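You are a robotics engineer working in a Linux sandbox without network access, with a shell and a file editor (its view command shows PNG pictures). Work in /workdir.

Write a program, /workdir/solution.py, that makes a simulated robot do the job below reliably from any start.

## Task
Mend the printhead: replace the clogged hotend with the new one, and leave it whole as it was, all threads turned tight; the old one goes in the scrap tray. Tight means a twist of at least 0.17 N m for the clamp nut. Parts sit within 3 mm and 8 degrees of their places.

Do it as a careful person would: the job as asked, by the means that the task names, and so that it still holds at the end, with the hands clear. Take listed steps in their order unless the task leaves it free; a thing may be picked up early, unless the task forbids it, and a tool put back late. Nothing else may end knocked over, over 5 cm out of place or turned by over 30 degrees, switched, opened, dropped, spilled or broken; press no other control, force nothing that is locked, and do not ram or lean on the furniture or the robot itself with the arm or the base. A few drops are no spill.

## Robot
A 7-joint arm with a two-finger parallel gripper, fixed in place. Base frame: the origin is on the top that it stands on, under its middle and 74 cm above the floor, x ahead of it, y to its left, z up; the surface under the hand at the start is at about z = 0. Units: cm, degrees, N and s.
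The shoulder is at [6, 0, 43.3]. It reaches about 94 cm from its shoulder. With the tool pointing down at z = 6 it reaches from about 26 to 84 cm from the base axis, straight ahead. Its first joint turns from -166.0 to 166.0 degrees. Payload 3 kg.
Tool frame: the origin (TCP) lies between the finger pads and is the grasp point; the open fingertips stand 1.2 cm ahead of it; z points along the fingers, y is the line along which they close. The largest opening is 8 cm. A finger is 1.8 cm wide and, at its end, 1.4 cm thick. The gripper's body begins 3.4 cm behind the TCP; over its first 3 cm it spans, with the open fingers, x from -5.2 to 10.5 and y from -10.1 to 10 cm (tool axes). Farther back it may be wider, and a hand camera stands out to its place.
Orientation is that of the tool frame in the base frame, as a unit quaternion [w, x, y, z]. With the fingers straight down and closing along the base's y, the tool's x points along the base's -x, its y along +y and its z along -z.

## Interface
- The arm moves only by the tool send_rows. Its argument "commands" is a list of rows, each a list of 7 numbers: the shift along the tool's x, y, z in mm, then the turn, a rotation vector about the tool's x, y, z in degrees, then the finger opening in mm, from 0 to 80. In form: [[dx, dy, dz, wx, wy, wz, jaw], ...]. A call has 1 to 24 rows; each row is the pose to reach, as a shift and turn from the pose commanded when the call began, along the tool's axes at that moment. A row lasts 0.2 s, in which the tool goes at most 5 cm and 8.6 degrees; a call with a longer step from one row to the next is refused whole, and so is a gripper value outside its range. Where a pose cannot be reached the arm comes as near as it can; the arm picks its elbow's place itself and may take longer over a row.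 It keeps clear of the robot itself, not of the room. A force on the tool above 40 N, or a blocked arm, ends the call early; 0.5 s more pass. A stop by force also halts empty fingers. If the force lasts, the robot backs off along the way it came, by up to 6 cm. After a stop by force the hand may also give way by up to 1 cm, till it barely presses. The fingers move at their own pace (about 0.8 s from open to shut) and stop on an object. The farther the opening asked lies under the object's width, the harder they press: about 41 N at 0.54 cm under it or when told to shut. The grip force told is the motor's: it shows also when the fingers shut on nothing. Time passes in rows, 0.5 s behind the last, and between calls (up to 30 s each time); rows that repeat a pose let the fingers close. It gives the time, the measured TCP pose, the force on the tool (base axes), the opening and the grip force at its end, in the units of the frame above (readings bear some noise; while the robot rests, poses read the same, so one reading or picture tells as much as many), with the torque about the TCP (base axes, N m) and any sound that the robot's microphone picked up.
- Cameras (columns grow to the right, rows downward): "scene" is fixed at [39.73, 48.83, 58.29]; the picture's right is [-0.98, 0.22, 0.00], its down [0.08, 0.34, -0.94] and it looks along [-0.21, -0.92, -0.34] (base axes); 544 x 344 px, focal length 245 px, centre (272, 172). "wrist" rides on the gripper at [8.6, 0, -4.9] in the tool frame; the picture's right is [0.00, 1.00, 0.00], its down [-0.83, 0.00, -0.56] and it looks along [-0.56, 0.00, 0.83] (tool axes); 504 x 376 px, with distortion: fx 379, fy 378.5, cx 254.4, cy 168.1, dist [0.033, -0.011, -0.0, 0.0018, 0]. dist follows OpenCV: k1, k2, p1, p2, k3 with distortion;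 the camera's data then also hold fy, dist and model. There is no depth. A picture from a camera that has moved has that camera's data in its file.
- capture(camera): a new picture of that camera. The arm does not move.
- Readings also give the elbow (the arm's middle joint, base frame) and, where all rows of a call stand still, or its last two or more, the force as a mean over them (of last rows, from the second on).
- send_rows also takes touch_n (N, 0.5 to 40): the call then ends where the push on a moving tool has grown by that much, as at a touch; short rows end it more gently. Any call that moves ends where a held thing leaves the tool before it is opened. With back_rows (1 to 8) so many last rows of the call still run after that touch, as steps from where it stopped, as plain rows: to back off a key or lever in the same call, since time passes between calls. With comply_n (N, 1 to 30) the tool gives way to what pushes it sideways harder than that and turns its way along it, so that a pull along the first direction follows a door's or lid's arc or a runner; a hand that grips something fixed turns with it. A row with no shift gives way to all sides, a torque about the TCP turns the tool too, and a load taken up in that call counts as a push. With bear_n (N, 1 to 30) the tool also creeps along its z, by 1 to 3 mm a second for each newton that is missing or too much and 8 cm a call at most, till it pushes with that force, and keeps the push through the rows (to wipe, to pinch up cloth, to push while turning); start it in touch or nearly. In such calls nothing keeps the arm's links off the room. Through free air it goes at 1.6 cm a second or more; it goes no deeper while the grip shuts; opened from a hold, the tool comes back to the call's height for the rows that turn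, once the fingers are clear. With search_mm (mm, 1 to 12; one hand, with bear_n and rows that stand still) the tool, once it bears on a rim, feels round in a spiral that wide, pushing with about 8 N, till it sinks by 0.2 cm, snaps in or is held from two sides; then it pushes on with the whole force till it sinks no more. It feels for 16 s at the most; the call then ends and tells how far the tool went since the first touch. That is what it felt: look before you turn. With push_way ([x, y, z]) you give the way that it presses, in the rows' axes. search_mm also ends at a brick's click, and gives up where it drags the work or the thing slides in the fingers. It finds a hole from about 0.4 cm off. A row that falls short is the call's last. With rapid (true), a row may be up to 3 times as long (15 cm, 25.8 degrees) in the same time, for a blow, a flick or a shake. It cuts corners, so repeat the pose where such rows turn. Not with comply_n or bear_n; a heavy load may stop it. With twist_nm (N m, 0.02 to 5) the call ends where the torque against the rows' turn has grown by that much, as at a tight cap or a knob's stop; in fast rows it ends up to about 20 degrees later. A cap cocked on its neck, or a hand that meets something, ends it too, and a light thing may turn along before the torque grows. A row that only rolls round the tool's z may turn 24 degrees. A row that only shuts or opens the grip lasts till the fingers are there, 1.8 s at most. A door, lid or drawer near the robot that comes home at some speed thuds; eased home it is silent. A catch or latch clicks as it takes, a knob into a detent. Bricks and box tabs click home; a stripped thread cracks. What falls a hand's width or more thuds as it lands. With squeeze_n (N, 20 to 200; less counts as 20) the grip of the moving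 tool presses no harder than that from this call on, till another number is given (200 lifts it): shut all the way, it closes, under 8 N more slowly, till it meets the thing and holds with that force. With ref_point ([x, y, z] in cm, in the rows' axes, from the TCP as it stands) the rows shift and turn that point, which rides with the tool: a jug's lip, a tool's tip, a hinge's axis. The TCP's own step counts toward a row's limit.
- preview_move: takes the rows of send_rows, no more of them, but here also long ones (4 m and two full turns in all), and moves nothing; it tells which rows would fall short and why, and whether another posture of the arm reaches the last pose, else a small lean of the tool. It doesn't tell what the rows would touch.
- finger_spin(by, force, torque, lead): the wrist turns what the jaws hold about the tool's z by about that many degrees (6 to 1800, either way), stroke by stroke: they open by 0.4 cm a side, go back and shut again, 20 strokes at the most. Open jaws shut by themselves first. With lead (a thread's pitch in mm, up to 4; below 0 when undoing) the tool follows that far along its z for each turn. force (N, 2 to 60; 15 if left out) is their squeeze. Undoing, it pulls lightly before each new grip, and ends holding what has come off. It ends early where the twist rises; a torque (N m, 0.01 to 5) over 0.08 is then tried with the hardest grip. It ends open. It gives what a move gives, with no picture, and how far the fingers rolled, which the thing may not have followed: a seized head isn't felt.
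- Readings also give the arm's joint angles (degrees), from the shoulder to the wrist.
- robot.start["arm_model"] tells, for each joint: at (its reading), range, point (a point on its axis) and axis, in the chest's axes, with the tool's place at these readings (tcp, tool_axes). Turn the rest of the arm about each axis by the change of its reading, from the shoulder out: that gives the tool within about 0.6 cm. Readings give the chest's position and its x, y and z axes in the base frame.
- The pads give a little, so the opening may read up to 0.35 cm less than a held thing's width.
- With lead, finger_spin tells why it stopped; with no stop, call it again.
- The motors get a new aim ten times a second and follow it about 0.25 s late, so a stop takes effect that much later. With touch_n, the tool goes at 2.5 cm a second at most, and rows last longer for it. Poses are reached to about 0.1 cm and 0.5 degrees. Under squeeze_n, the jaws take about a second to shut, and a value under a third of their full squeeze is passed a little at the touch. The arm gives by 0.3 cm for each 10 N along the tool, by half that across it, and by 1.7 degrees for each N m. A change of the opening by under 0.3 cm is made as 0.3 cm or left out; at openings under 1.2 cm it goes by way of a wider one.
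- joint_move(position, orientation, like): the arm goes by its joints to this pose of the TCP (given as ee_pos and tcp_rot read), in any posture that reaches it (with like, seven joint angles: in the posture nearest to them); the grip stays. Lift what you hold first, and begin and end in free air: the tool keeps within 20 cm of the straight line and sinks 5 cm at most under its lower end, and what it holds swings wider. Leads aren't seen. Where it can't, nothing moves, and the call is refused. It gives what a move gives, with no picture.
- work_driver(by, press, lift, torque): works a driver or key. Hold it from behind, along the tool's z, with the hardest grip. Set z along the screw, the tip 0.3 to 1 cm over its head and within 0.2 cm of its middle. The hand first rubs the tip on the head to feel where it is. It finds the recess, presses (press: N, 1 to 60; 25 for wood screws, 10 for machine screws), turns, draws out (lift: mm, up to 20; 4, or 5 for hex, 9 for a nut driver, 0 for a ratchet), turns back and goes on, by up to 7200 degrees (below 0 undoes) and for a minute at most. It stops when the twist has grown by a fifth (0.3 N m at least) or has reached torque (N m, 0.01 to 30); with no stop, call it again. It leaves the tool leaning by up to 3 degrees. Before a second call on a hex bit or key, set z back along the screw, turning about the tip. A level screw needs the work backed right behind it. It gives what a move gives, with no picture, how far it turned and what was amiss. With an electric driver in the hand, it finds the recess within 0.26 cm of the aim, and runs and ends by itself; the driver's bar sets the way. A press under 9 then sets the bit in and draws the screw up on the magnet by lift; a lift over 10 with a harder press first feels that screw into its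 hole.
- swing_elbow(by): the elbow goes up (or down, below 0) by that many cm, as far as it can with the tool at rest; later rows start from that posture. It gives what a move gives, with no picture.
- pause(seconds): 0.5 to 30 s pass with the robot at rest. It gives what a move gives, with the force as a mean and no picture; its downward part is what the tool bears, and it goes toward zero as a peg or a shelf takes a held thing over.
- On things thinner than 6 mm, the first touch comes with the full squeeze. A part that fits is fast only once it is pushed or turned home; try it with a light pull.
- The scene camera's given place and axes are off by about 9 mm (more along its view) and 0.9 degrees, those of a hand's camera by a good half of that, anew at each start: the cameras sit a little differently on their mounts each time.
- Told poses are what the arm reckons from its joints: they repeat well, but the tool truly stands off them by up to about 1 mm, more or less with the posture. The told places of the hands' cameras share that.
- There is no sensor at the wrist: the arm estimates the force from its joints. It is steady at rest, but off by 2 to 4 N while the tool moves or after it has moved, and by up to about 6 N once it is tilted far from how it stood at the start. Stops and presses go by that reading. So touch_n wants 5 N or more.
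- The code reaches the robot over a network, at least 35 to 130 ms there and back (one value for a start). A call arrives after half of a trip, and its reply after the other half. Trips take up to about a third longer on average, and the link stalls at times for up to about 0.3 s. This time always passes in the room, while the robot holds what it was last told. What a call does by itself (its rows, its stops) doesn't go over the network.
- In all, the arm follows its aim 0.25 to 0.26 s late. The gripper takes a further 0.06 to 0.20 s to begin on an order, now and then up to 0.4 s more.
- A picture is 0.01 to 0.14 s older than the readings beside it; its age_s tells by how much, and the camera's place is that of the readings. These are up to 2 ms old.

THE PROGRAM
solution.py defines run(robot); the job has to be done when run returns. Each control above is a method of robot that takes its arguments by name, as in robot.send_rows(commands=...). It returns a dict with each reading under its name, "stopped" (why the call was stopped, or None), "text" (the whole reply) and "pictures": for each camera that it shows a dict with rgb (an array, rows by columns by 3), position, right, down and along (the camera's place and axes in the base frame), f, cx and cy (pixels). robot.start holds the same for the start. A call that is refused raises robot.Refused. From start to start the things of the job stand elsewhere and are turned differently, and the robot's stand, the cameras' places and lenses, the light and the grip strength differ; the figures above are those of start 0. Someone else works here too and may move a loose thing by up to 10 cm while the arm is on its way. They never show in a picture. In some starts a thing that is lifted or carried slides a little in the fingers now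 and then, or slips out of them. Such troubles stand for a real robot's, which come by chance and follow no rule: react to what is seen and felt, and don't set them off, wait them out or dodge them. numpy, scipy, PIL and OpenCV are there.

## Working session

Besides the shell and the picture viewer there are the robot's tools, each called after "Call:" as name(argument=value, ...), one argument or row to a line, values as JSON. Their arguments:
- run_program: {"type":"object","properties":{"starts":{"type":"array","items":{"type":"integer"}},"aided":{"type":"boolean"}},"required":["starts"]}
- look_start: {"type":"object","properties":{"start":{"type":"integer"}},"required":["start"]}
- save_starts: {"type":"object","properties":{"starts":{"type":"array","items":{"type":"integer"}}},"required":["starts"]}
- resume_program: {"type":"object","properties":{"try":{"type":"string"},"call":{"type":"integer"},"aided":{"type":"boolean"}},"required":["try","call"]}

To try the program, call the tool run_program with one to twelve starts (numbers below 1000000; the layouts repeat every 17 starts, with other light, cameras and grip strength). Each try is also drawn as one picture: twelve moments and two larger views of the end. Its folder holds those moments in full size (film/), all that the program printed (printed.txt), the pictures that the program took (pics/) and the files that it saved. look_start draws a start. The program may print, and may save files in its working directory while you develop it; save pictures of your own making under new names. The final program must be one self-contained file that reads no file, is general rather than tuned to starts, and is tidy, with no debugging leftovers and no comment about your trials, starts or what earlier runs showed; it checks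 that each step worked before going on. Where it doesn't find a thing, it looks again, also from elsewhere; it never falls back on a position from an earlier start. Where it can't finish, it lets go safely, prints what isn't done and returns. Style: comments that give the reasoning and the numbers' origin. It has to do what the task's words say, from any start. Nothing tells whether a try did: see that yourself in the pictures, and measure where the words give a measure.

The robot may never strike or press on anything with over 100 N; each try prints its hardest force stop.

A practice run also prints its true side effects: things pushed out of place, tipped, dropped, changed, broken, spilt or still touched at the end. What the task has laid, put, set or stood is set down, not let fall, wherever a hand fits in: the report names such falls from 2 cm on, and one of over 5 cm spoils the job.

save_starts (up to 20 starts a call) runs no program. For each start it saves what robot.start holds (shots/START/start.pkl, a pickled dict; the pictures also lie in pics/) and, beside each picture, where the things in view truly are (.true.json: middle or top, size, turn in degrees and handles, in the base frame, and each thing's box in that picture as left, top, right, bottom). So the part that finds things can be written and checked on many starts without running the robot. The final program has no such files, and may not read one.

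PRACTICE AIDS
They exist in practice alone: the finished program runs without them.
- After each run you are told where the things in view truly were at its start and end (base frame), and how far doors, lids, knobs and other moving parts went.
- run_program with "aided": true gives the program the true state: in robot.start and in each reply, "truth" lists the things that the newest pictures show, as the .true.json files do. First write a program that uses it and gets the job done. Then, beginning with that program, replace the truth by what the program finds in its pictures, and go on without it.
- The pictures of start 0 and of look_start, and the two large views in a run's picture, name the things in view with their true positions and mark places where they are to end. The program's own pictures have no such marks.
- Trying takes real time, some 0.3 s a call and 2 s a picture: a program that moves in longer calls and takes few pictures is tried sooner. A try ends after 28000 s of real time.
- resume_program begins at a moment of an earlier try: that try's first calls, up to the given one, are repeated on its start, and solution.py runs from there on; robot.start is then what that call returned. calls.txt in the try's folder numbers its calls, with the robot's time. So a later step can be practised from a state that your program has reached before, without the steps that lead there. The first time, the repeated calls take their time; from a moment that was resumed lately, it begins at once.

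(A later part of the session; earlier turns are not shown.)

```bash
cd /workdir/dev; cat p5_bench.py p6_job.py
```

```text
# ------------------------------------------------------------------- bench


def slab(x0, x1, y0, y1, z):
    x, y = np.meshgrid(np.linspace(x0, x1, int((x1 - x0) / 0.7) + 2), np.linspace(y0, y1, int((y1 - y0) / 0.7) + 2))
    return np.c_[x.ravel(), y.ravel(), np.full(x.size, z)]


# The underside of the gripper's body and of the camera, in the tool's frame.
PALM = np.vstack([slab(-5.2, 4, -10.1, 10.1, -3.4), slab(4, 10.5, -5, 5, -3.4)])


def hand_points(opening):
    gap = opening / 2
    return np.vstack([PALM, slab(-0.9, 0.9, gap, gap + 1.4, 1.2), slab(-0.9, 0.9, -gap - 1.4, -gap, 1.2)])


class Bench:
    """What stands where: the places of the job's things, and a map of how high all else may reach."""

    CELL, HALF = 0.25, 55  # The map's cell and half its width, in cm.
    UNSEEN = 30.0  # The height taken where no picture shows otherwise; the leaflet has 26.5 cm.

    def __init__(self, head):
        self.places = {HEAD: head, **{name: head @ SEATS[name] for name in (COVER, NUT, BAR, OLD)}}
        self.corner = head[:2, 3] - self.HALF
        self.others = np.full((2 * self.HALF,) * 2, self.UNSEEN, np.float32)

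    def screens(self, *without):
        return [(SHAPES[name], place) for name, place in self.places.items() if name not in without]

    def carve(self, view):
        """Lowers the map: a line of sight that ends on bare bench or on a known thing runs through free air."""
        free = view.colours["bench"].astype(np.uint8)
        known = np.zeros_like(free)
        for shape, place in self.screens():
            for solid in shape.solids:
                pixels, inside = view.project(carry(place, np.vstack([solid.foot, solid.top])))
                if inside.any():
                    cv2.fillConvexPoly(known, cv2.convexHull(np.rint(pixels).astype(np.int32)), 1)
        free = cv2.medianBlur(free | cv2.dilate(known, np.ones((13, 13), np.uint8)), 7)
        free = cv2.morphologyEx(free, cv2.MORPH_OPEN, np.ones((15, 15), np.uint8)) > 0  # Drops blue in drawings.
        rows, columns = np.indices(self.others.shape)
        cells = np.dstack([columns + 0.5, rows + 0.5]) + self.corner
        for z in np.arange(0, self.UNSEEN, 1.5):
            pixels, inside = view.project(np.dstack([cells, np.full(rows.shape, z)]))
            self.others[inside & view.read(free, pixels) & (self.others > z)] = z

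    def relief(self, *without, margin=0.5):
        """The height of all but these things, spread sideways by the margin."""
        heights = cv2.resize(self.others, None, fx=1 / self.CELL, fy=1 / self.CELL, interpolation=cv2.INTER_NEAREST)
        for shape, place in self.screens(*without):
            for solid in shape.solids:
                corners = carry(place, np.vstack([solid.foot, solid.top]))
                outline = cv2.convexHull(((corners[:, :2] - self.corner) / self.CELL).astype(np.int32))
                heights = np.maximum(heights, cv2.fillConvexPoly(np.zeros_like(heights), outline, corners[:, 2].max()))
        size = 2 * round(margin / self.CELL) + 1
        return cv2.dilate(heights, cv2.getStructuringElement(cv2.MORPH_ELLIPSE, (size, size)))

    def room(self, relief, points):
        """How far the lowest of these points is above the relief."""
        column, row = np.clip((points[:, :2] - self.corner) / self.CELL, 0, len(relief) - 1).astype(int).T
        return np.min(points[:, 2] - relief[row, column])


# --------------------------------------------------------------------- job


class Part:
    """How a thing is handled.

    `hold` is the tool's pose in the thing's frame, `width` what the fingers then measure and `jaw` the opening
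    to come down with. `yaws` are the turns that look different, `sure` is the merit from which a fit counts,
    and `entry` the height over its seat at which it can first touch the head.
    """

    def __init__(self, hold, width, jaw, yaws, sure, entry=0.0):
        self.hold, self.width, self.jaw = hold @ DOWN, width, jaw
        self.yaws, self.sure, self.entry = yaws, sure, entry


# The fingertips reach 1.2 cm below the tool's origin; each hold leaves them 3 mm or more over what lies beneath.
# Hotends are held by the fins, with the nozzle toward the camera; the bar a little off its middle, clear of the stud.
PARTS = {
    COVER: Part(upright(0, 0, 3.9), 5.55, 7.4, range(0, 180, 10), 0.55, entry=0.9),
    NUT: Part(upright(0, 0, 1.55), 2.42, 4.0, [0], 0.5, entry=1.1),
    BAR: Part(upright(-0.5, 0, 1.5), 1.25, 3.0, range(0, 180, 10), 0.45, entry=2.1),
    OLD: Part(upright(0, 0.4, 1.9, -90), 2.08, 3.6, range(0, 360, 10), 0.33, entry=2.0),
    NEW: Part(upright(0, 0.4, 1.9, -90), 2.08, 3.8, range(0, 360, 10), 0.36, entry=2.0),
    TRAY: Part(np.eye(4), 0, 0, range(0, 180, 10), 0.35),
}
LYING = np.array([1, 1, 0, 0, 0, 10.0])  # The doubt about a thing that lies flat at a known height.


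def lookout(point, heading, height):
    """The tool pose at this height that shows the point just above the picture's middle, clear of the fingers."""
    back = 0.5 * (height + 4.9 - point[2]) - 8.6  # The camera rides 8.6 cm out and 4.9 cm up, and looks inward.
    spot = carry(upright(*point[:2], 0, heading), (back, 0, 0))
    spot *= np.clip(norm(spot), 33, 76) / norm(spot)
    roll = wrist_roll(upright(*spot, heading) @ DOWN)
    return upright(*spot[:2], height, heading + roll - np.clip(roll, -150, 150)) @ DOWN


class Eyes:
    """Finds the things with the wrist camera, and moves the hand clear of them."""

    HIGH = 38  # From here on up the whole hand passes over the leaflet.

    def __init__(self, robot):
        self.robot, self.arm = robot, Arm(robot)
        self.mount = Mount(inv(self.arm.pose) @ camera_pose(robot.start["pictures"]["wrist"]), np.ones(6))
        self.bench = None
        self.held, self.in_hand = None, None

    @property
    def places(self):
        return self.bench.places

    def picture(self):
        picture = self.robot.capture(camera="wrist")["pictures"]["wrist"]
        if self.held:
            self.places[self.held] = self.arm.pose @ self.in_hand
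        return View(picture, self.arm.pose, self.mount, self.arm.opening)

    def find_head(self):
        """The scene camera gives a hint; the wrist camera looks there, and then along the whole bench."""
        scene = self.robot.start["pictures"]["scene"]
        view = View(scene, camera_pose(scene), Mount(np.eye(4)))
        guesses = search(view, SHUT_HEAD, np.zeros(3), 88, range(0, 360, 15))
        _, hint = best_fit(view, SHUT_HEAD, guesses, [2, 2, 0, 0, 0, 10], reaches=(3, 2, 1.5))
        spots = [] if hint is None else [hint[:3, 3]]
        spots += [carry(upright(yaw=turn), (58, 0, 0)) for turn in range(-100, 101, 25)]
        self.arm.jaw = 8.0
        self.arm.shift(UP * (self.HIGH - self.arm.pose[2, 3]))
        for spot in spots:
            self.arm.go(self.arm.way_to(lookout(spot, azimuth(spot) + 180, self.HIGH), 20))
            view = self.picture()
            guesses = search(view, SHUT_HEAD, spot, 40, range(0, 360, 10))
            merit, head = best_fit(view, SHUT_HEAD, guesses, [2, 2, 1.5, 1, 1, 10])
            if merit > 0.5:  # The leaflet's drawings of the head reach 0.35.
                return upright(*head[:2, 3], 0, yaw_of(head))
        raise Trouble("the printhead is nowhere to be seen")

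    def survey(self):
        """Finds the head, the camera's true place on the hand, the loose things and the free bench."""
        head, views = self.find_head(), []
        # Turning the hand swings the mount's error round with it, which sets it apart from the head's place.
        for spot, turn, height in (((8, -6), -90, self.HIGH), ((0, 1), -90, 20), ((0, 1), 0, 14), ((0, 1), 90, 20),
                                   ((0, -8), 90, self.HIGH), ((-10, -6), 0, self.HIGH)):
            self.arm.go(self.arm.way_to(lookout(carry(head, (*spot, 3)), yaw_of(head) + turn, height), 12))
            views.append(self.picture())
        self.bench = Bench(self.calibrate(views, head))
        for name in (NEW, TRAY):
            if not self.find(name, views, head[:3, 3], 45):
                self.look_around(name, head[:3, 3])
        for view in views:
            self.bench.carve(view)

    def calibrate(self, views, head):
        """Corrects the camera's mount, which is off by up to 1.5 cm, and returns the head's place."""
        rows, seen, good = [], [], []
        for view in views:
            guesses = search(view, SHUT_HEAD, head[:3, 3], 5, [yaw_of(head)]) + [head]
            merit, place = best_fit(view, SHUT_HEAD, guesses, [2, 2, 2, 2, 2, 3], reaches=(20, 12, 8, 5, 3, 2))
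            if merit > 0.5:  # Each view shows the head off its true place by the mount's shift.
                rows.append(np.c_[np.eye(3)[:, :2], -view.camera[:3, :3]])
                seen.append(place[:3, 3])
                good.append(view)
        if len(good) < 4:
            raise Trouble("too few pictures show the printhead clearly")
        x, y, *shift = np.linalg.lstsq(np.vstack(rows), np.concatenate(seen), rcond=None)[0]
        self.mount.frame = self.mount.frame @ pose(shift)
        return fit(good, SHUT_HEAD, upright(x, y, 0, yaw_of(head)), [1, 1, 0, 0, 0, 3],
                   reaches=(14, 10, 7, 5, 3, 2, 1.5, 1.5), calibrate=True)

    def find(self, name, views, middle, radius):
        """Searches the pictures for a thing on the bench. All views that have the place in sight get a say."""
        shape, part, screens = SHAPES[name], PARTS[name], self.bench.screens(name)
        best, where = part.sure, None
        for view in views:
            guesses = search(view, shape, middle * (1, 1, 0), radius, part.yaws, screens)
            merit, place = best_fit(view, shape, guesses, LYING, screens)
            if merit < part.sure:
                continue
            others = [other for other in views if other is not view
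                      and other.shows(carry(place, shape.corners), screens).mean() > 0.9]
            merit = np.mean([merit] + [best_fit(other, shape, [place], LYING / 5, screens)[0] for other in others])
            if merit > best:
                best, where = merit, place
        if where is not None:
            self.enter(name, where)
        return where is not None

    def enter(self, name, place):
        """Notes a thing's place. Of turns that look alike, the one nearest to its last is the true one."""
        alike = len(PARTS[name].yaws) * 10 if name != NUT else 1
        if name in self.places:
            turned = wrap(yaw_of(place) - yaw_of(self.places[name]))
            place = place @ upright(yaw=-alike * round(turned / alike))
        self.places[name] = place

    def look_around(self, name, middle):
        """Looks for a thing from high up, over where it was and then on all sides of that."""
        head = self.places[HEAD]
        for x, y, turn in ((0, 0, 0), (0, 0, -90), (0, 0, 90), (18, 0, -90), (0, -20, 0), (-20, 0, 0), (10, 14, 0)):
            spot = middle + head[:3, :3] @ (x, y, 0)
            self.arm.shift(UP * (self.HIGH - self.arm.pose[2, 3]))
            self.arm.go(self.arm.way_to(lookout(spot, yaw_of(head) + turn, self.HIGH), 12))
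            view = self.picture()
            if self.find(name, [view], spot, 35):
                self.bench.carve(view)
                return
        raise Trouble(f"the {name} is nowhere to be seen")

    def still_there(self, name, view, within):
        """Whether a thing on the bench lies that near to where it was thought to; its place is brought up to date."""
        was = self.places[name]
        merit, place = best_fit(view, SHAPES[name], [was], LYING / 2, self.bench.screens(name))
        if merit < PARTS[name].sure:
            return False
        self.enter(name, place)
        return norm((place - was)[:3, 3]) < within

    def locate(self, name):
        """Looks at a thing on the bench from above, until it is seen to stay in one place."""
        for _ in range(6):
            place = self.places[name]
            heading = yaw_of(self.places[HEAD]) if name in (NUT, TRAY) else split(place @ PARTS[name].hold)[0]
            self.travel(lookout(place[:3, 3] + UP, heading, 14))
            view = self.picture()
            if self.still_there(name, view, 0.6):
                return
            if not self.find(name, [view], place[:3, 3], 15):
                self.look_around(name, place[:3, 3])
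        raise Trouble(f"the {name} can't be made out for sure")

    def see_head(self, view):
        """Refits the head. The tool's own error changes with the arm's posture, so this is done at each seat."""
        screens = self.bench.screens(HEAD)
        head = fit([view], SHAPES[HEAD], self.places[HEAD], [0.2, 0.2, 0, 0, 0, 0.5], screens, (5, 3, 2, 1.5))
        if agreement(view, SHAPES[HEAD], head, screens)[0] < 0.35:
            raise Trouble("the printhead doesn't look as it should")
        for name, seat in SEATS.items():
            if name in self.places and np.allclose(self.places[name], self.places[HEAD] @ seat):
                self.places[name] = head @ seat
        self.places[HEAD] = head

    def travel(self, goal):
        """Goes up, across and down to a pose, no higher than hand and load need to clear what is below."""
        arm = self.arm
        points = hand_points(max(arm.jaw, arm.opening))
        if self.held:
            shape = SHAPES[self.held]
            points = np.vstack([points, carry(self.in_hand, np.vstack([shape.corners, shape.skin]))])
        across = norm((goal - arm.pose)[:2, 3]) + abs(wrist_roll(goal) - wrist_roll(arm.pose)) / 8
        if across < 0.8:
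            arm.go([goal], step=1.5)
            return
        relief = self.bench.relief(self.held, margin=1.0)
        way = [arm.pose, *arm.way_to(goal, int(across) + 1)]
        needs = np.array([tool[2, 3] + 0.7 - self.bench.room(relief, carry(tool, points)) for tool in way])
        # The way is smoothed to slopes of 1 in 1, and stays level for 2 cm on both sides of a high spot.
        apart = np.abs(np.subtract.outer(np.arange(len(way)), np.arange(len(way))))
        heights = np.minimum((needs - np.maximum(apart - 2, 0)).max(1), self.HIGH)
        way = [raised(tool, max(height - tool[2, 3], 0)) for tool, height in zip(way, heights)]
        arm.go(way[:-1:2] + [way[-1], goal], step=2.5)
```

```bash
cd /workdir/dev; cat p7_job.py dbg.py x1.py
```

```text
class Hands(Eyes):
    """Picks the parts up and puts them down."""

    def hand_room(self, relief, tool):
        return self.bench.room(relief, carry(tool, PALM))

    def grasps(self, name):
        """Ways to take a thing off the bench, as (tool pose, hold), the best first.

        The usual hold comes first. Where the hand has no room or reach for it, it is turned round or leant.
        """
        part, place = PARTS[name], self.places[name]
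        relief, found = self.bench.relief(name), []
        for turn in range(-180, 180, 30) if name == NUT else (0, 180):
            hold = part.hold @ upright(yaw=turn)
            for lean in (0, -12, 12, -24, 24):
                tool = raised(place @ hold @ pose(turn=(0, lean, 0)), 0.01 * abs(lean))
                fingertips = self.bench.room(relief, carry(tool, hand_points(part.jaw)[len(PALM):]))
                cramped = max(0.3 - self.hand_room(relief, tool), 0) + max(-fingertips, 0)
                cost = abs(turn) / 180 + abs(lean) / 12 + 3 * cramped + 30 * (not reachable(tool))
                found.append((cost, tool, hold))
        return [entry[1:] for entry in sorted(found, key=lambda entry: entry[0])]

    def close_on(self, name, hold):
        """Grips a thing; true if it is held."""
        if not self.arm.grip(PARTS[name].width):
            return False
        # The pads centre the thing and square it up; its shift along them and its pitch stay as they were.
        off = inv(self.arm.pose) @ self.places[name] @ hold
        self.held = name
        self.in_hand = pose(off[:3, 3] * (1, 0, 1), turn_of(off) * (0, 1, 0)) @ inv(hold)
        return True

    def see_held(self, view):
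        """Measures how the thing sits in the fingers, where it may slide or pitch."""
        name, tool = self.held, self.arm.pose
        axes = np.abs(self.in_hand[:3, :3].T).round()
        screens = self.bench.screens(name)

        def measured(guesses, shift, pitch):
            return best_fit(view, SHAPES[name], guesses, np.r_[axes @ shift, axes @ (0, pitch, 0)], screens)

        merit, place = measured([tool @ self.in_hand], (0.2, 0.02, 0), 0)
        slid = [tool @ pose((x, 0, z), (0, pitch, 0)) @ self.in_hand
                for x, z, pitch in ((0, 0, 0), (0, 0.4, 0), (0.4, 0, 0), (-0.4, 0, 0), (0, 0, 8), (0, 0, -8))]
        loose, other = measured(slid, (0.5, 0.02, 0.5), 10)
        if loose > merit + 0.08:
            merit, place = loose, other
        self.in_hand, self.places[name] = inv(tool) @ place, place
        return merit

    def let_go(self, rise=4.0):
        """Opens the fingers by just enough, and draws them back along their own line."""
        name, self.held = self.held, None
        self.places[name] = self.arm.pose @ self.in_hand
        self.arm.release(PARTS[name].jaw)
        self.arm.go([self.arm.pose @ pose((0, 0, -rise))], step=1.0)

    def pick_up(self, name):
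        """Takes a thing off the bench. It may be moved while the hand comes, so it is watched to the last."""
        arm, blocked = self.arm, 0
        for _ in range(8):
            self.locate(name)
            tool, hold = self.grasps(name)[blocked]
            grasp = inv(self.places[name]) @ tool
            arm.jaw = PARTS[name].jaw
            self.travel(raised(tool, 3))
            if not self.still_there(name, self.picture(), 0.3):
                continue
            tool = self.places[name] @ grasp
            arm.go([raised(tool, 2.5)])
            if arm.feel(tool, step=0.4) > 0.4:
                blocked += 1
            elif self.close_on(name, hold):
                self.see_held(self.picture())
                arm.shift(UP * 1.5, step=0.5)
                return
            arm.release(PARTS[name].jaw)
            arm.go([raised(tool, 5)], step=1.0)
        raise Trouble(f"the {name} can't be picked up")

    def parking(self, name):
        """The nearest place on bare bench where the held thing can be left and taken up again.

        Things are kept apart by their own size and the fingers'; the cover is tall enough to meet the hand's body.
        """
        head, shape = self.places[HEAD], SHAPES[name]
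        ground, relief = self.bench.relief(name, margin=2.5), self.bench.relief(name, margin=1.5)
        loose = [place[:2, 3] for other, place in self.places.items() if other not in (name, HEAD) and place[2, 3] < 1]
        best, where = np.inf, None
        for x in range(-26, 27, 2):
            for y in range(-30, 9, 2):
                place = head @ upright(x, y, 0)
                tools = place @ inv(self.in_hand), place @ PARTS[name].hold
                near = min((norm(place[:2, 3] - other) for other in loose), default=99)
                cost = norm((x, y)) + 3 * max((17 if name == COVER else 9) - near, 0)
                cost += 20 * (not reachable(tools[1], spare=8))
                if (cost < best and all(reachable(tool) and self.hand_room(relief, tool) > 0.5 for tool in tools)
                        and self.bench.room(ground, carry(place, shape.corners * (1, 1, 0))) >= 0):
                    best, where = cost, place
        if where is None:
            raise Trouble(f"there is no free spot for the {name}")
        return where

    def set_down(self, place):
        """Lowers the held thing to this place until it is felt to stand, and lets go."""
        arm, tool = self.arm, place @ inv(self.in_hand)
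        self.travel(raised(tool, 1.2))
        if arm.feel(raised(tool, -1)) > 1.8:
            raise Trouble(f"something is in the way of the {self.held}")
        self.let_go()

    def park(self):
        name = self.held
        self.see_held(self.picture())
        place = self.parking(name)
        self.set_down(place)
        self.places[name] = place
        self.locate(name)

    def well_held(self):
        """Whether the thing sits in the fingers near enough to the usual hold to go into the head."""
        off = self.in_hand @ PARTS[self.held].hold
        turn = turn_of(off) * (1, 1, self.held != NUT)
        return norm(off[:3, 3]) < 0.45 and norm(turn) < 4


class Job(Hands):
    """The steps of the repair."""

    def __init__(self, robot):
        super().__init__(robot)
        self.seats = dict(SEATS)

    def look_at_seat(self, name):
        tool = self.places[HEAD] @ SEATS[name] @ PARTS[name].hold
        self.travel(lookout(tool[:3, 3] - UP, split(tool)[0], 14))
        view = self.picture()
        self.see_head(view)
        return view

    def seated(self, name):
        """Looks whether a part sits in its seat: it must show there, and no better anywhere close by."""
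        view = self.look_at_seat(name)
        shape, seat, screens = SHAPES[name], self.places[HEAD] @ SEATS[name], self.bench.screens(name)
        merit, _ = best_fit(view, shape, [seat], [0.05, 0.05, 0, 0, 0, 0.5], screens, (3, 2, 1.5))
        loose, place = best_fit(view, shape, [seat, raised(seat, 0.5), raised(seat, 1)], [0.3, 0.3, 1, 8, 8, 3], screens)
        if merit > PARTS[name].sure and merit > loose - 0.08:
            self.places[name] = seat
            return True
        if loose > PARTS[name].sure:
            self.places[name] = place
        return False

    def grip_in_head(self, name):
        arm, part = self.arm, PARTS[name]
        arm.jaw = part.jaw
        tool = self.places[name] @ part.hold
        tool = upright(*tool[:3, 3], split(tool)[0]) @ DOWN
        self.travel(raised(tool, 3))
        arm.go([raised(tool, 2.5)])
        if arm.feel(tool, step=0.4) > 0.4 or not self.close_on(name, part.hold):
            raise Trouble(f"the fingers don't get hold of the {name}")
        view = self.picture()
        self.see_head(view)
        self.see_held(view)

    def take_out(self, name):
        """Lifts a part straight out of its seat."""
        if not self.seated(name):
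            raise Trouble(f"the {name} isn't where it belongs")
        self.grip_in_head(name)
        if not self.arm.shift(UP * (PARTS[name].entry + 0.7), step=0.2):
            raise Trouble(f"the {name} doesn't come off")

    def unscrew(self):
        if not self.seated(NUT):
            raise Trouble("the clamp nut isn't where it belongs")
        self.grip_in_head(NUT)
        self.held = None
        for _ in range(6):
            self.arm.spin(by=-1800, force=30, lead=-1.0)
            if "come off" in self.arm.stopped:
                break
        else:
            raise Trouble("the clamp nut doesn't come off")
        tool = self.arm.pose
        self.places[NUT] = upright(*tool[:2, 3], self.places[NUT][2, 3] + 1.1, split(tool)[0])
        if not self.close_on(NUT, PARTS[NUT].hold):
            raise Trouble("the clamp nut is not in the fingers")
        self.arm.shift(UP * 0.8, step=0.2)

    def scrap(self):
        """Lays the held hotend in the middle of the tray, leaning the hand as far as the reach calls for."""
        relief, middle = self.bench.relief(OLD), self.places[TRAY][:3, 3]
        outward, found = azimuth(middle), []
        for turn in range(0, 360, 45):
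            for lean in range(0, 33, 4):
                # The nozzle points the camera's way and rises with it. The tray leaves 1.9 cm to spare at each end.
                place = (upright(*middle, outward) @ upright(-min(lean / 8, 1.5), 0, 0, turn + 90)
                         @ pose(turn=(-lean, 0, 0)) @ upright(z=-1.1))
                place = raised(place, 0.4 - carry(place, SHAPES[OLD].corners)[:, 2].min())
                tool = place @ inv(self.in_hand)
                if reachable(tool) and self.hand_room(relief, tool) > 0.3:
                    found.append((lean + abs(wrist_roll(tool) - self.arm.roll) / 60, place))
        if not found:
            raise Trouble("the scrap tray is out of reach")
        self.set_down(min(found, key=lambda entry: entry[0])[1])

    def line_up(self, name, height):
        """Brings the held part over its seat, going by pictures that show both. Returns the tool's pose at the seat."""
        for _ in range(4):
            goal = self.places[HEAD] @ self.seats[name] @ inv(self.in_hand)
            self.travel(raised(goal, height))
            view = self.picture()
            self.see_head(view)
            self.see_held(view)
            goal = self.places[HEAD] @ self.seats[name] @ inv(self.in_hand)
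            if norm((goal - self.arm.pose)[:2, 3]) < 0.03:
                break
        return goal

    def insert(self, name):
        goal = self.line_up(name, PARTS[name].entry + 0.4)
        return self.arm.feel(raised(goal, -0.5), step=0.1) - 0.5

    def mend(self):
        self.survey()
        self.take_out(COVER)
        self.park()
        self.unscrew()
        self.park()
        self.take_out(BAR)
        self.park()
        self.take_out(OLD)
        self.scrap()
        for name in (NEW, BAR):
            self.pick_up(name)
            self.insert(name)
            self.let_go()
            self.seated(name)
        self.pick_up(NUT)
        self.insert(NUT)


def run(robot):
    Job(robot).mend()


# ======================= development aids (not part of the final program)
import pickle, functools, traceback
np.set_printoptions(precision=2, suppress=True, linewidth=200)
SHOTS = []; TAG = ['']; LAST = {}
HALF_ = {COVER: 2.9, NUT: .7, BAR: .5, NEW: 1.1, OLD: 1.1}
def say(*a): print(*[np.round(x, 2) if isinstance(x, (float, np.floating)) else x for x in a])
def pz(T): return np.r_[T[:3, 3] * 10, turn_of(T)].round(1)
_picture = Eyes.picture
def picture(self):
    cap = self.robot.capture; got = {}
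    class R:
        def __getattr__(s, k): return getattr(rob, k)
        def capture(s, **k): got['r'] = cap(**k); return got['r']
    rob = self.robot; self.robot = R()
    try: v = _picture(self)
    finally: self.robot = rob
    p = dict(got['r']['pictures']['wrist']); p.update(name='/'.join(TAG[1:]), truth=got['r'].get('truth'), tool=self.arm.pose, opening=self.arm.opening, mount=self.mount.frame,
        places=dict(self.places) if self.bench else None, held=self.held, in_hand=self.in_hand, call=LAST.get('n'))
    p['rgb'] = cv2.imencode('.png', p['rgb'])[1]
    SHOTS.append(p); return v
Eyes.picture = picture
def traced(cls, name, after=None):
    f = getattr(cls, name)
    @functools.wraps(f)
    def g(self, *a, **k):
        TAG.append(name + ''.join(':' + x.split()[-1][:3] + x[0] for x in a if isinstance(x, str)))
        try:
            r = f(self, *a, **k)
            if after: after(self, r, *a)
            return r
        finally: TAG.pop()
    setattr(cls, name, g)
MER = []
_best = best_fit
def best_fit(*a, **k):
    r = _best(*a, **k); MER.append(round(float(r[0]), 2)); return r
def mer(n): return MER[-n:]
def rel(self, n): return pz(inv(SEATS[n]) @ inv(self.places[HEAD]) @ self.places[n])
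def loc(self, n): T = inv(self.places[HEAD]) @ self.places[n]; return np.r_[T[:3, 3], yaw_of(T)].round(1)
def idx(): return f'#{len(SHOTS) - 1} c{LAST.get("n")}'
traced(Eyes, 'survey', lambda s, r: (say('survey', s.places[HEAD][:2, 3], yaw_of(s.places[HEAD]), 'new', loc(s, NEW), 'tray', loc(s, TRAY), MER), pickle.dump(s.bench.others, open('others.pkl', 'wb'))))
traced(Eyes, 'still_there', lambda s, r, n, *a: say(' there', idx(), n, r, mer(1), loc(s, n)))
traced(Eyes, 'find', lambda s, r, n, *a: say(' FIND', idx(), n, r, mer(3), loc(s, n) if r else ''))
traced(Hands, 'see_held', lambda s, r, *a: say(' held', idx(), s.held, mer(2), 'hand', pz(s.in_hand @ PARTS[s.held].hold), 'seat', rel(s, s.held) if norm(rel(s, s.held)[:2]) < 15 else ''))
traced(Job, 'seated', lambda s, r, n: say('seated', idx(), n, r, mer(2)))
traced(Arm, 'feel', lambda s, r, *a: say(' feel', TAG[-2], f'c{LAST.get("n")}', r, s.force, s.stopped[:18], s.heard))
traced(Arm, 'spin', lambda s, r: say(' spin', f'c{LAST.get("n")}', r, s.pose[2, 3], s.opening, s.stopped[:60], s.heard))
for n in ('take_out', 'unscrew', 'scrap', 'insert', 'line_up', 'park', 'pick_up', 'locate', 'tighten', 'snap', 'recover'):
    if hasattr(Job, n): traced(Job, n)
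class Counted:
    def __init__(s, r): s._r = r; LAST['n'] = 0
    def __getattr__(s, k):
        f = getattr(s._r, k)
        if not callable(f): return f
        def g(**kw):
            LAST['n'] += 1; o = f(**kw); LAST['reply'] = o
            if o.get('heard'): say('  HEARD', f'c{LAST["n"]}', o['heard'], o.get('contact_force'))
            if o.get('stopped') and 'as was asked' not in o['stopped'] and k == 'send_rows': say('  STOP', f'c{LAST["n"]}', o['ee_pos'], o['contact_force'], o['stopped'][:90])
            return o
        return g
_run = run
def run(robot):
    try: _run(Counted(robot))
    except Exception: print(traceback.format_exc()[-900:])
    finally: pickle.dump(SHOTS, open('shots.pkl', 'wb'))


def trial(self, name, offs, bear):
    arm = self.arm
    for off in offs:
        goal = self.line_up(name, PARTS[name].entry + 0.4)
        g = pose(self.places[HEAD][:3, :3] @ (*off, 0)) @ goal
        arm.go([raised(g, PARTS[name].entry + 0.4)])
        high = arm.feel(raised(g, -0.5), step=0.1) - 0.5
        if high > (0.8 if name == NUT else 0.25):
            o = arm.note(self.robot.send_rows(commands=[[0, 0, 0, 0, 0, 0, 0]] * 4, bear_n=bear, search_mm=2))
            say('SEARCH', name, off, high, '->', (inv(self.places[HEAD][:3, :3]) @ (arm.pose - goal)[:3, 3]) * 10, turn_of(inv(goal) @ arm.pose), arm.force, arm.stopped[:150])
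        else: say('IN', name, off, high)
        self.see_held(self.picture())
        arm.shift(UP * (goal[2, 3] + PARTS[name].entry + 0.4 - arm.pose[2, 3]), step=0.3)

def mend(self):
    arm = self.arm
    self.survey()
    self.take_out(COVER); self.park(); self.unscrew(); self.park(); self.take_out(BAR); self.park(); self.take_out(OLD); self.scrap()
    O = [(0.06, 0), (-0.06, 0), (0, 0.06), (0, -0.06), (0.13, 0), (0, 0.13), (-0.1, -0.1)]
    for name in (NEW, BAR):
        self.pick_up(name); trial(self, name, O, 8)
        self.insert(name); self.let_go(); self.seated(name)
    self.pick_up(NUT); trial(self, NUT, O[4:], 6); self.insert(NUT)
    self.held = None; turned = 0; hold = self.places[HEAD] @ SEATS[NUT] @ PARTS[NUT].hold
    for _ in range(6):
        turned += arm.spin(by=1800, force=30, lead=1.0, torque=0.2)
        if arm.stopped: break
        arm.shift(hold[:3, 3] + UP * (0.05 + max(0, 0.6 - turned / 3600)) - arm.pose[:3, 3])
    arm.release(4.0); arm.shift(UP * 3); self.seated(NUT); self.grip_in_head(NUT)
    def nut():
        self.picture(); return [t['yaw'] for t in SHOTS[-1]['truth'] if t['name'] == NUT]
    say('twist', arm.moment, arm.opening, nut())
    for k in range(10):
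        arm.follow([arm.pose @ upright(yaw=3)]); say('twist', 3 * k + 3, arm.moment, arm.opening, nut())
    self.let_go(); say('free', arm.moment, nut())
    self.places[NUT] = self.places[HEAD] @ SEATS[NUT]
    self.pick_up(COVER); self.line_up(COVER, 5); trial(self, COVER, O, 6); self.insert(COVER)
    for k in range(12):
        arm.shift(-UP * 0.12); say('push', rel(self, COVER) if 0 else arm.pose[2, 3], arm.force, arm.heard)
        if arm.heard or arm.force[2] > 32: break
    for k in range(10):
        arm.shift(UP * 0.12); say('pull', arm.pose[2, 3], arm.force, arm.heard)
        if arm.heard or arm.force[2] < -6: break
    self.let_go(); self.seated(COVER)
Job.mend = mend
```

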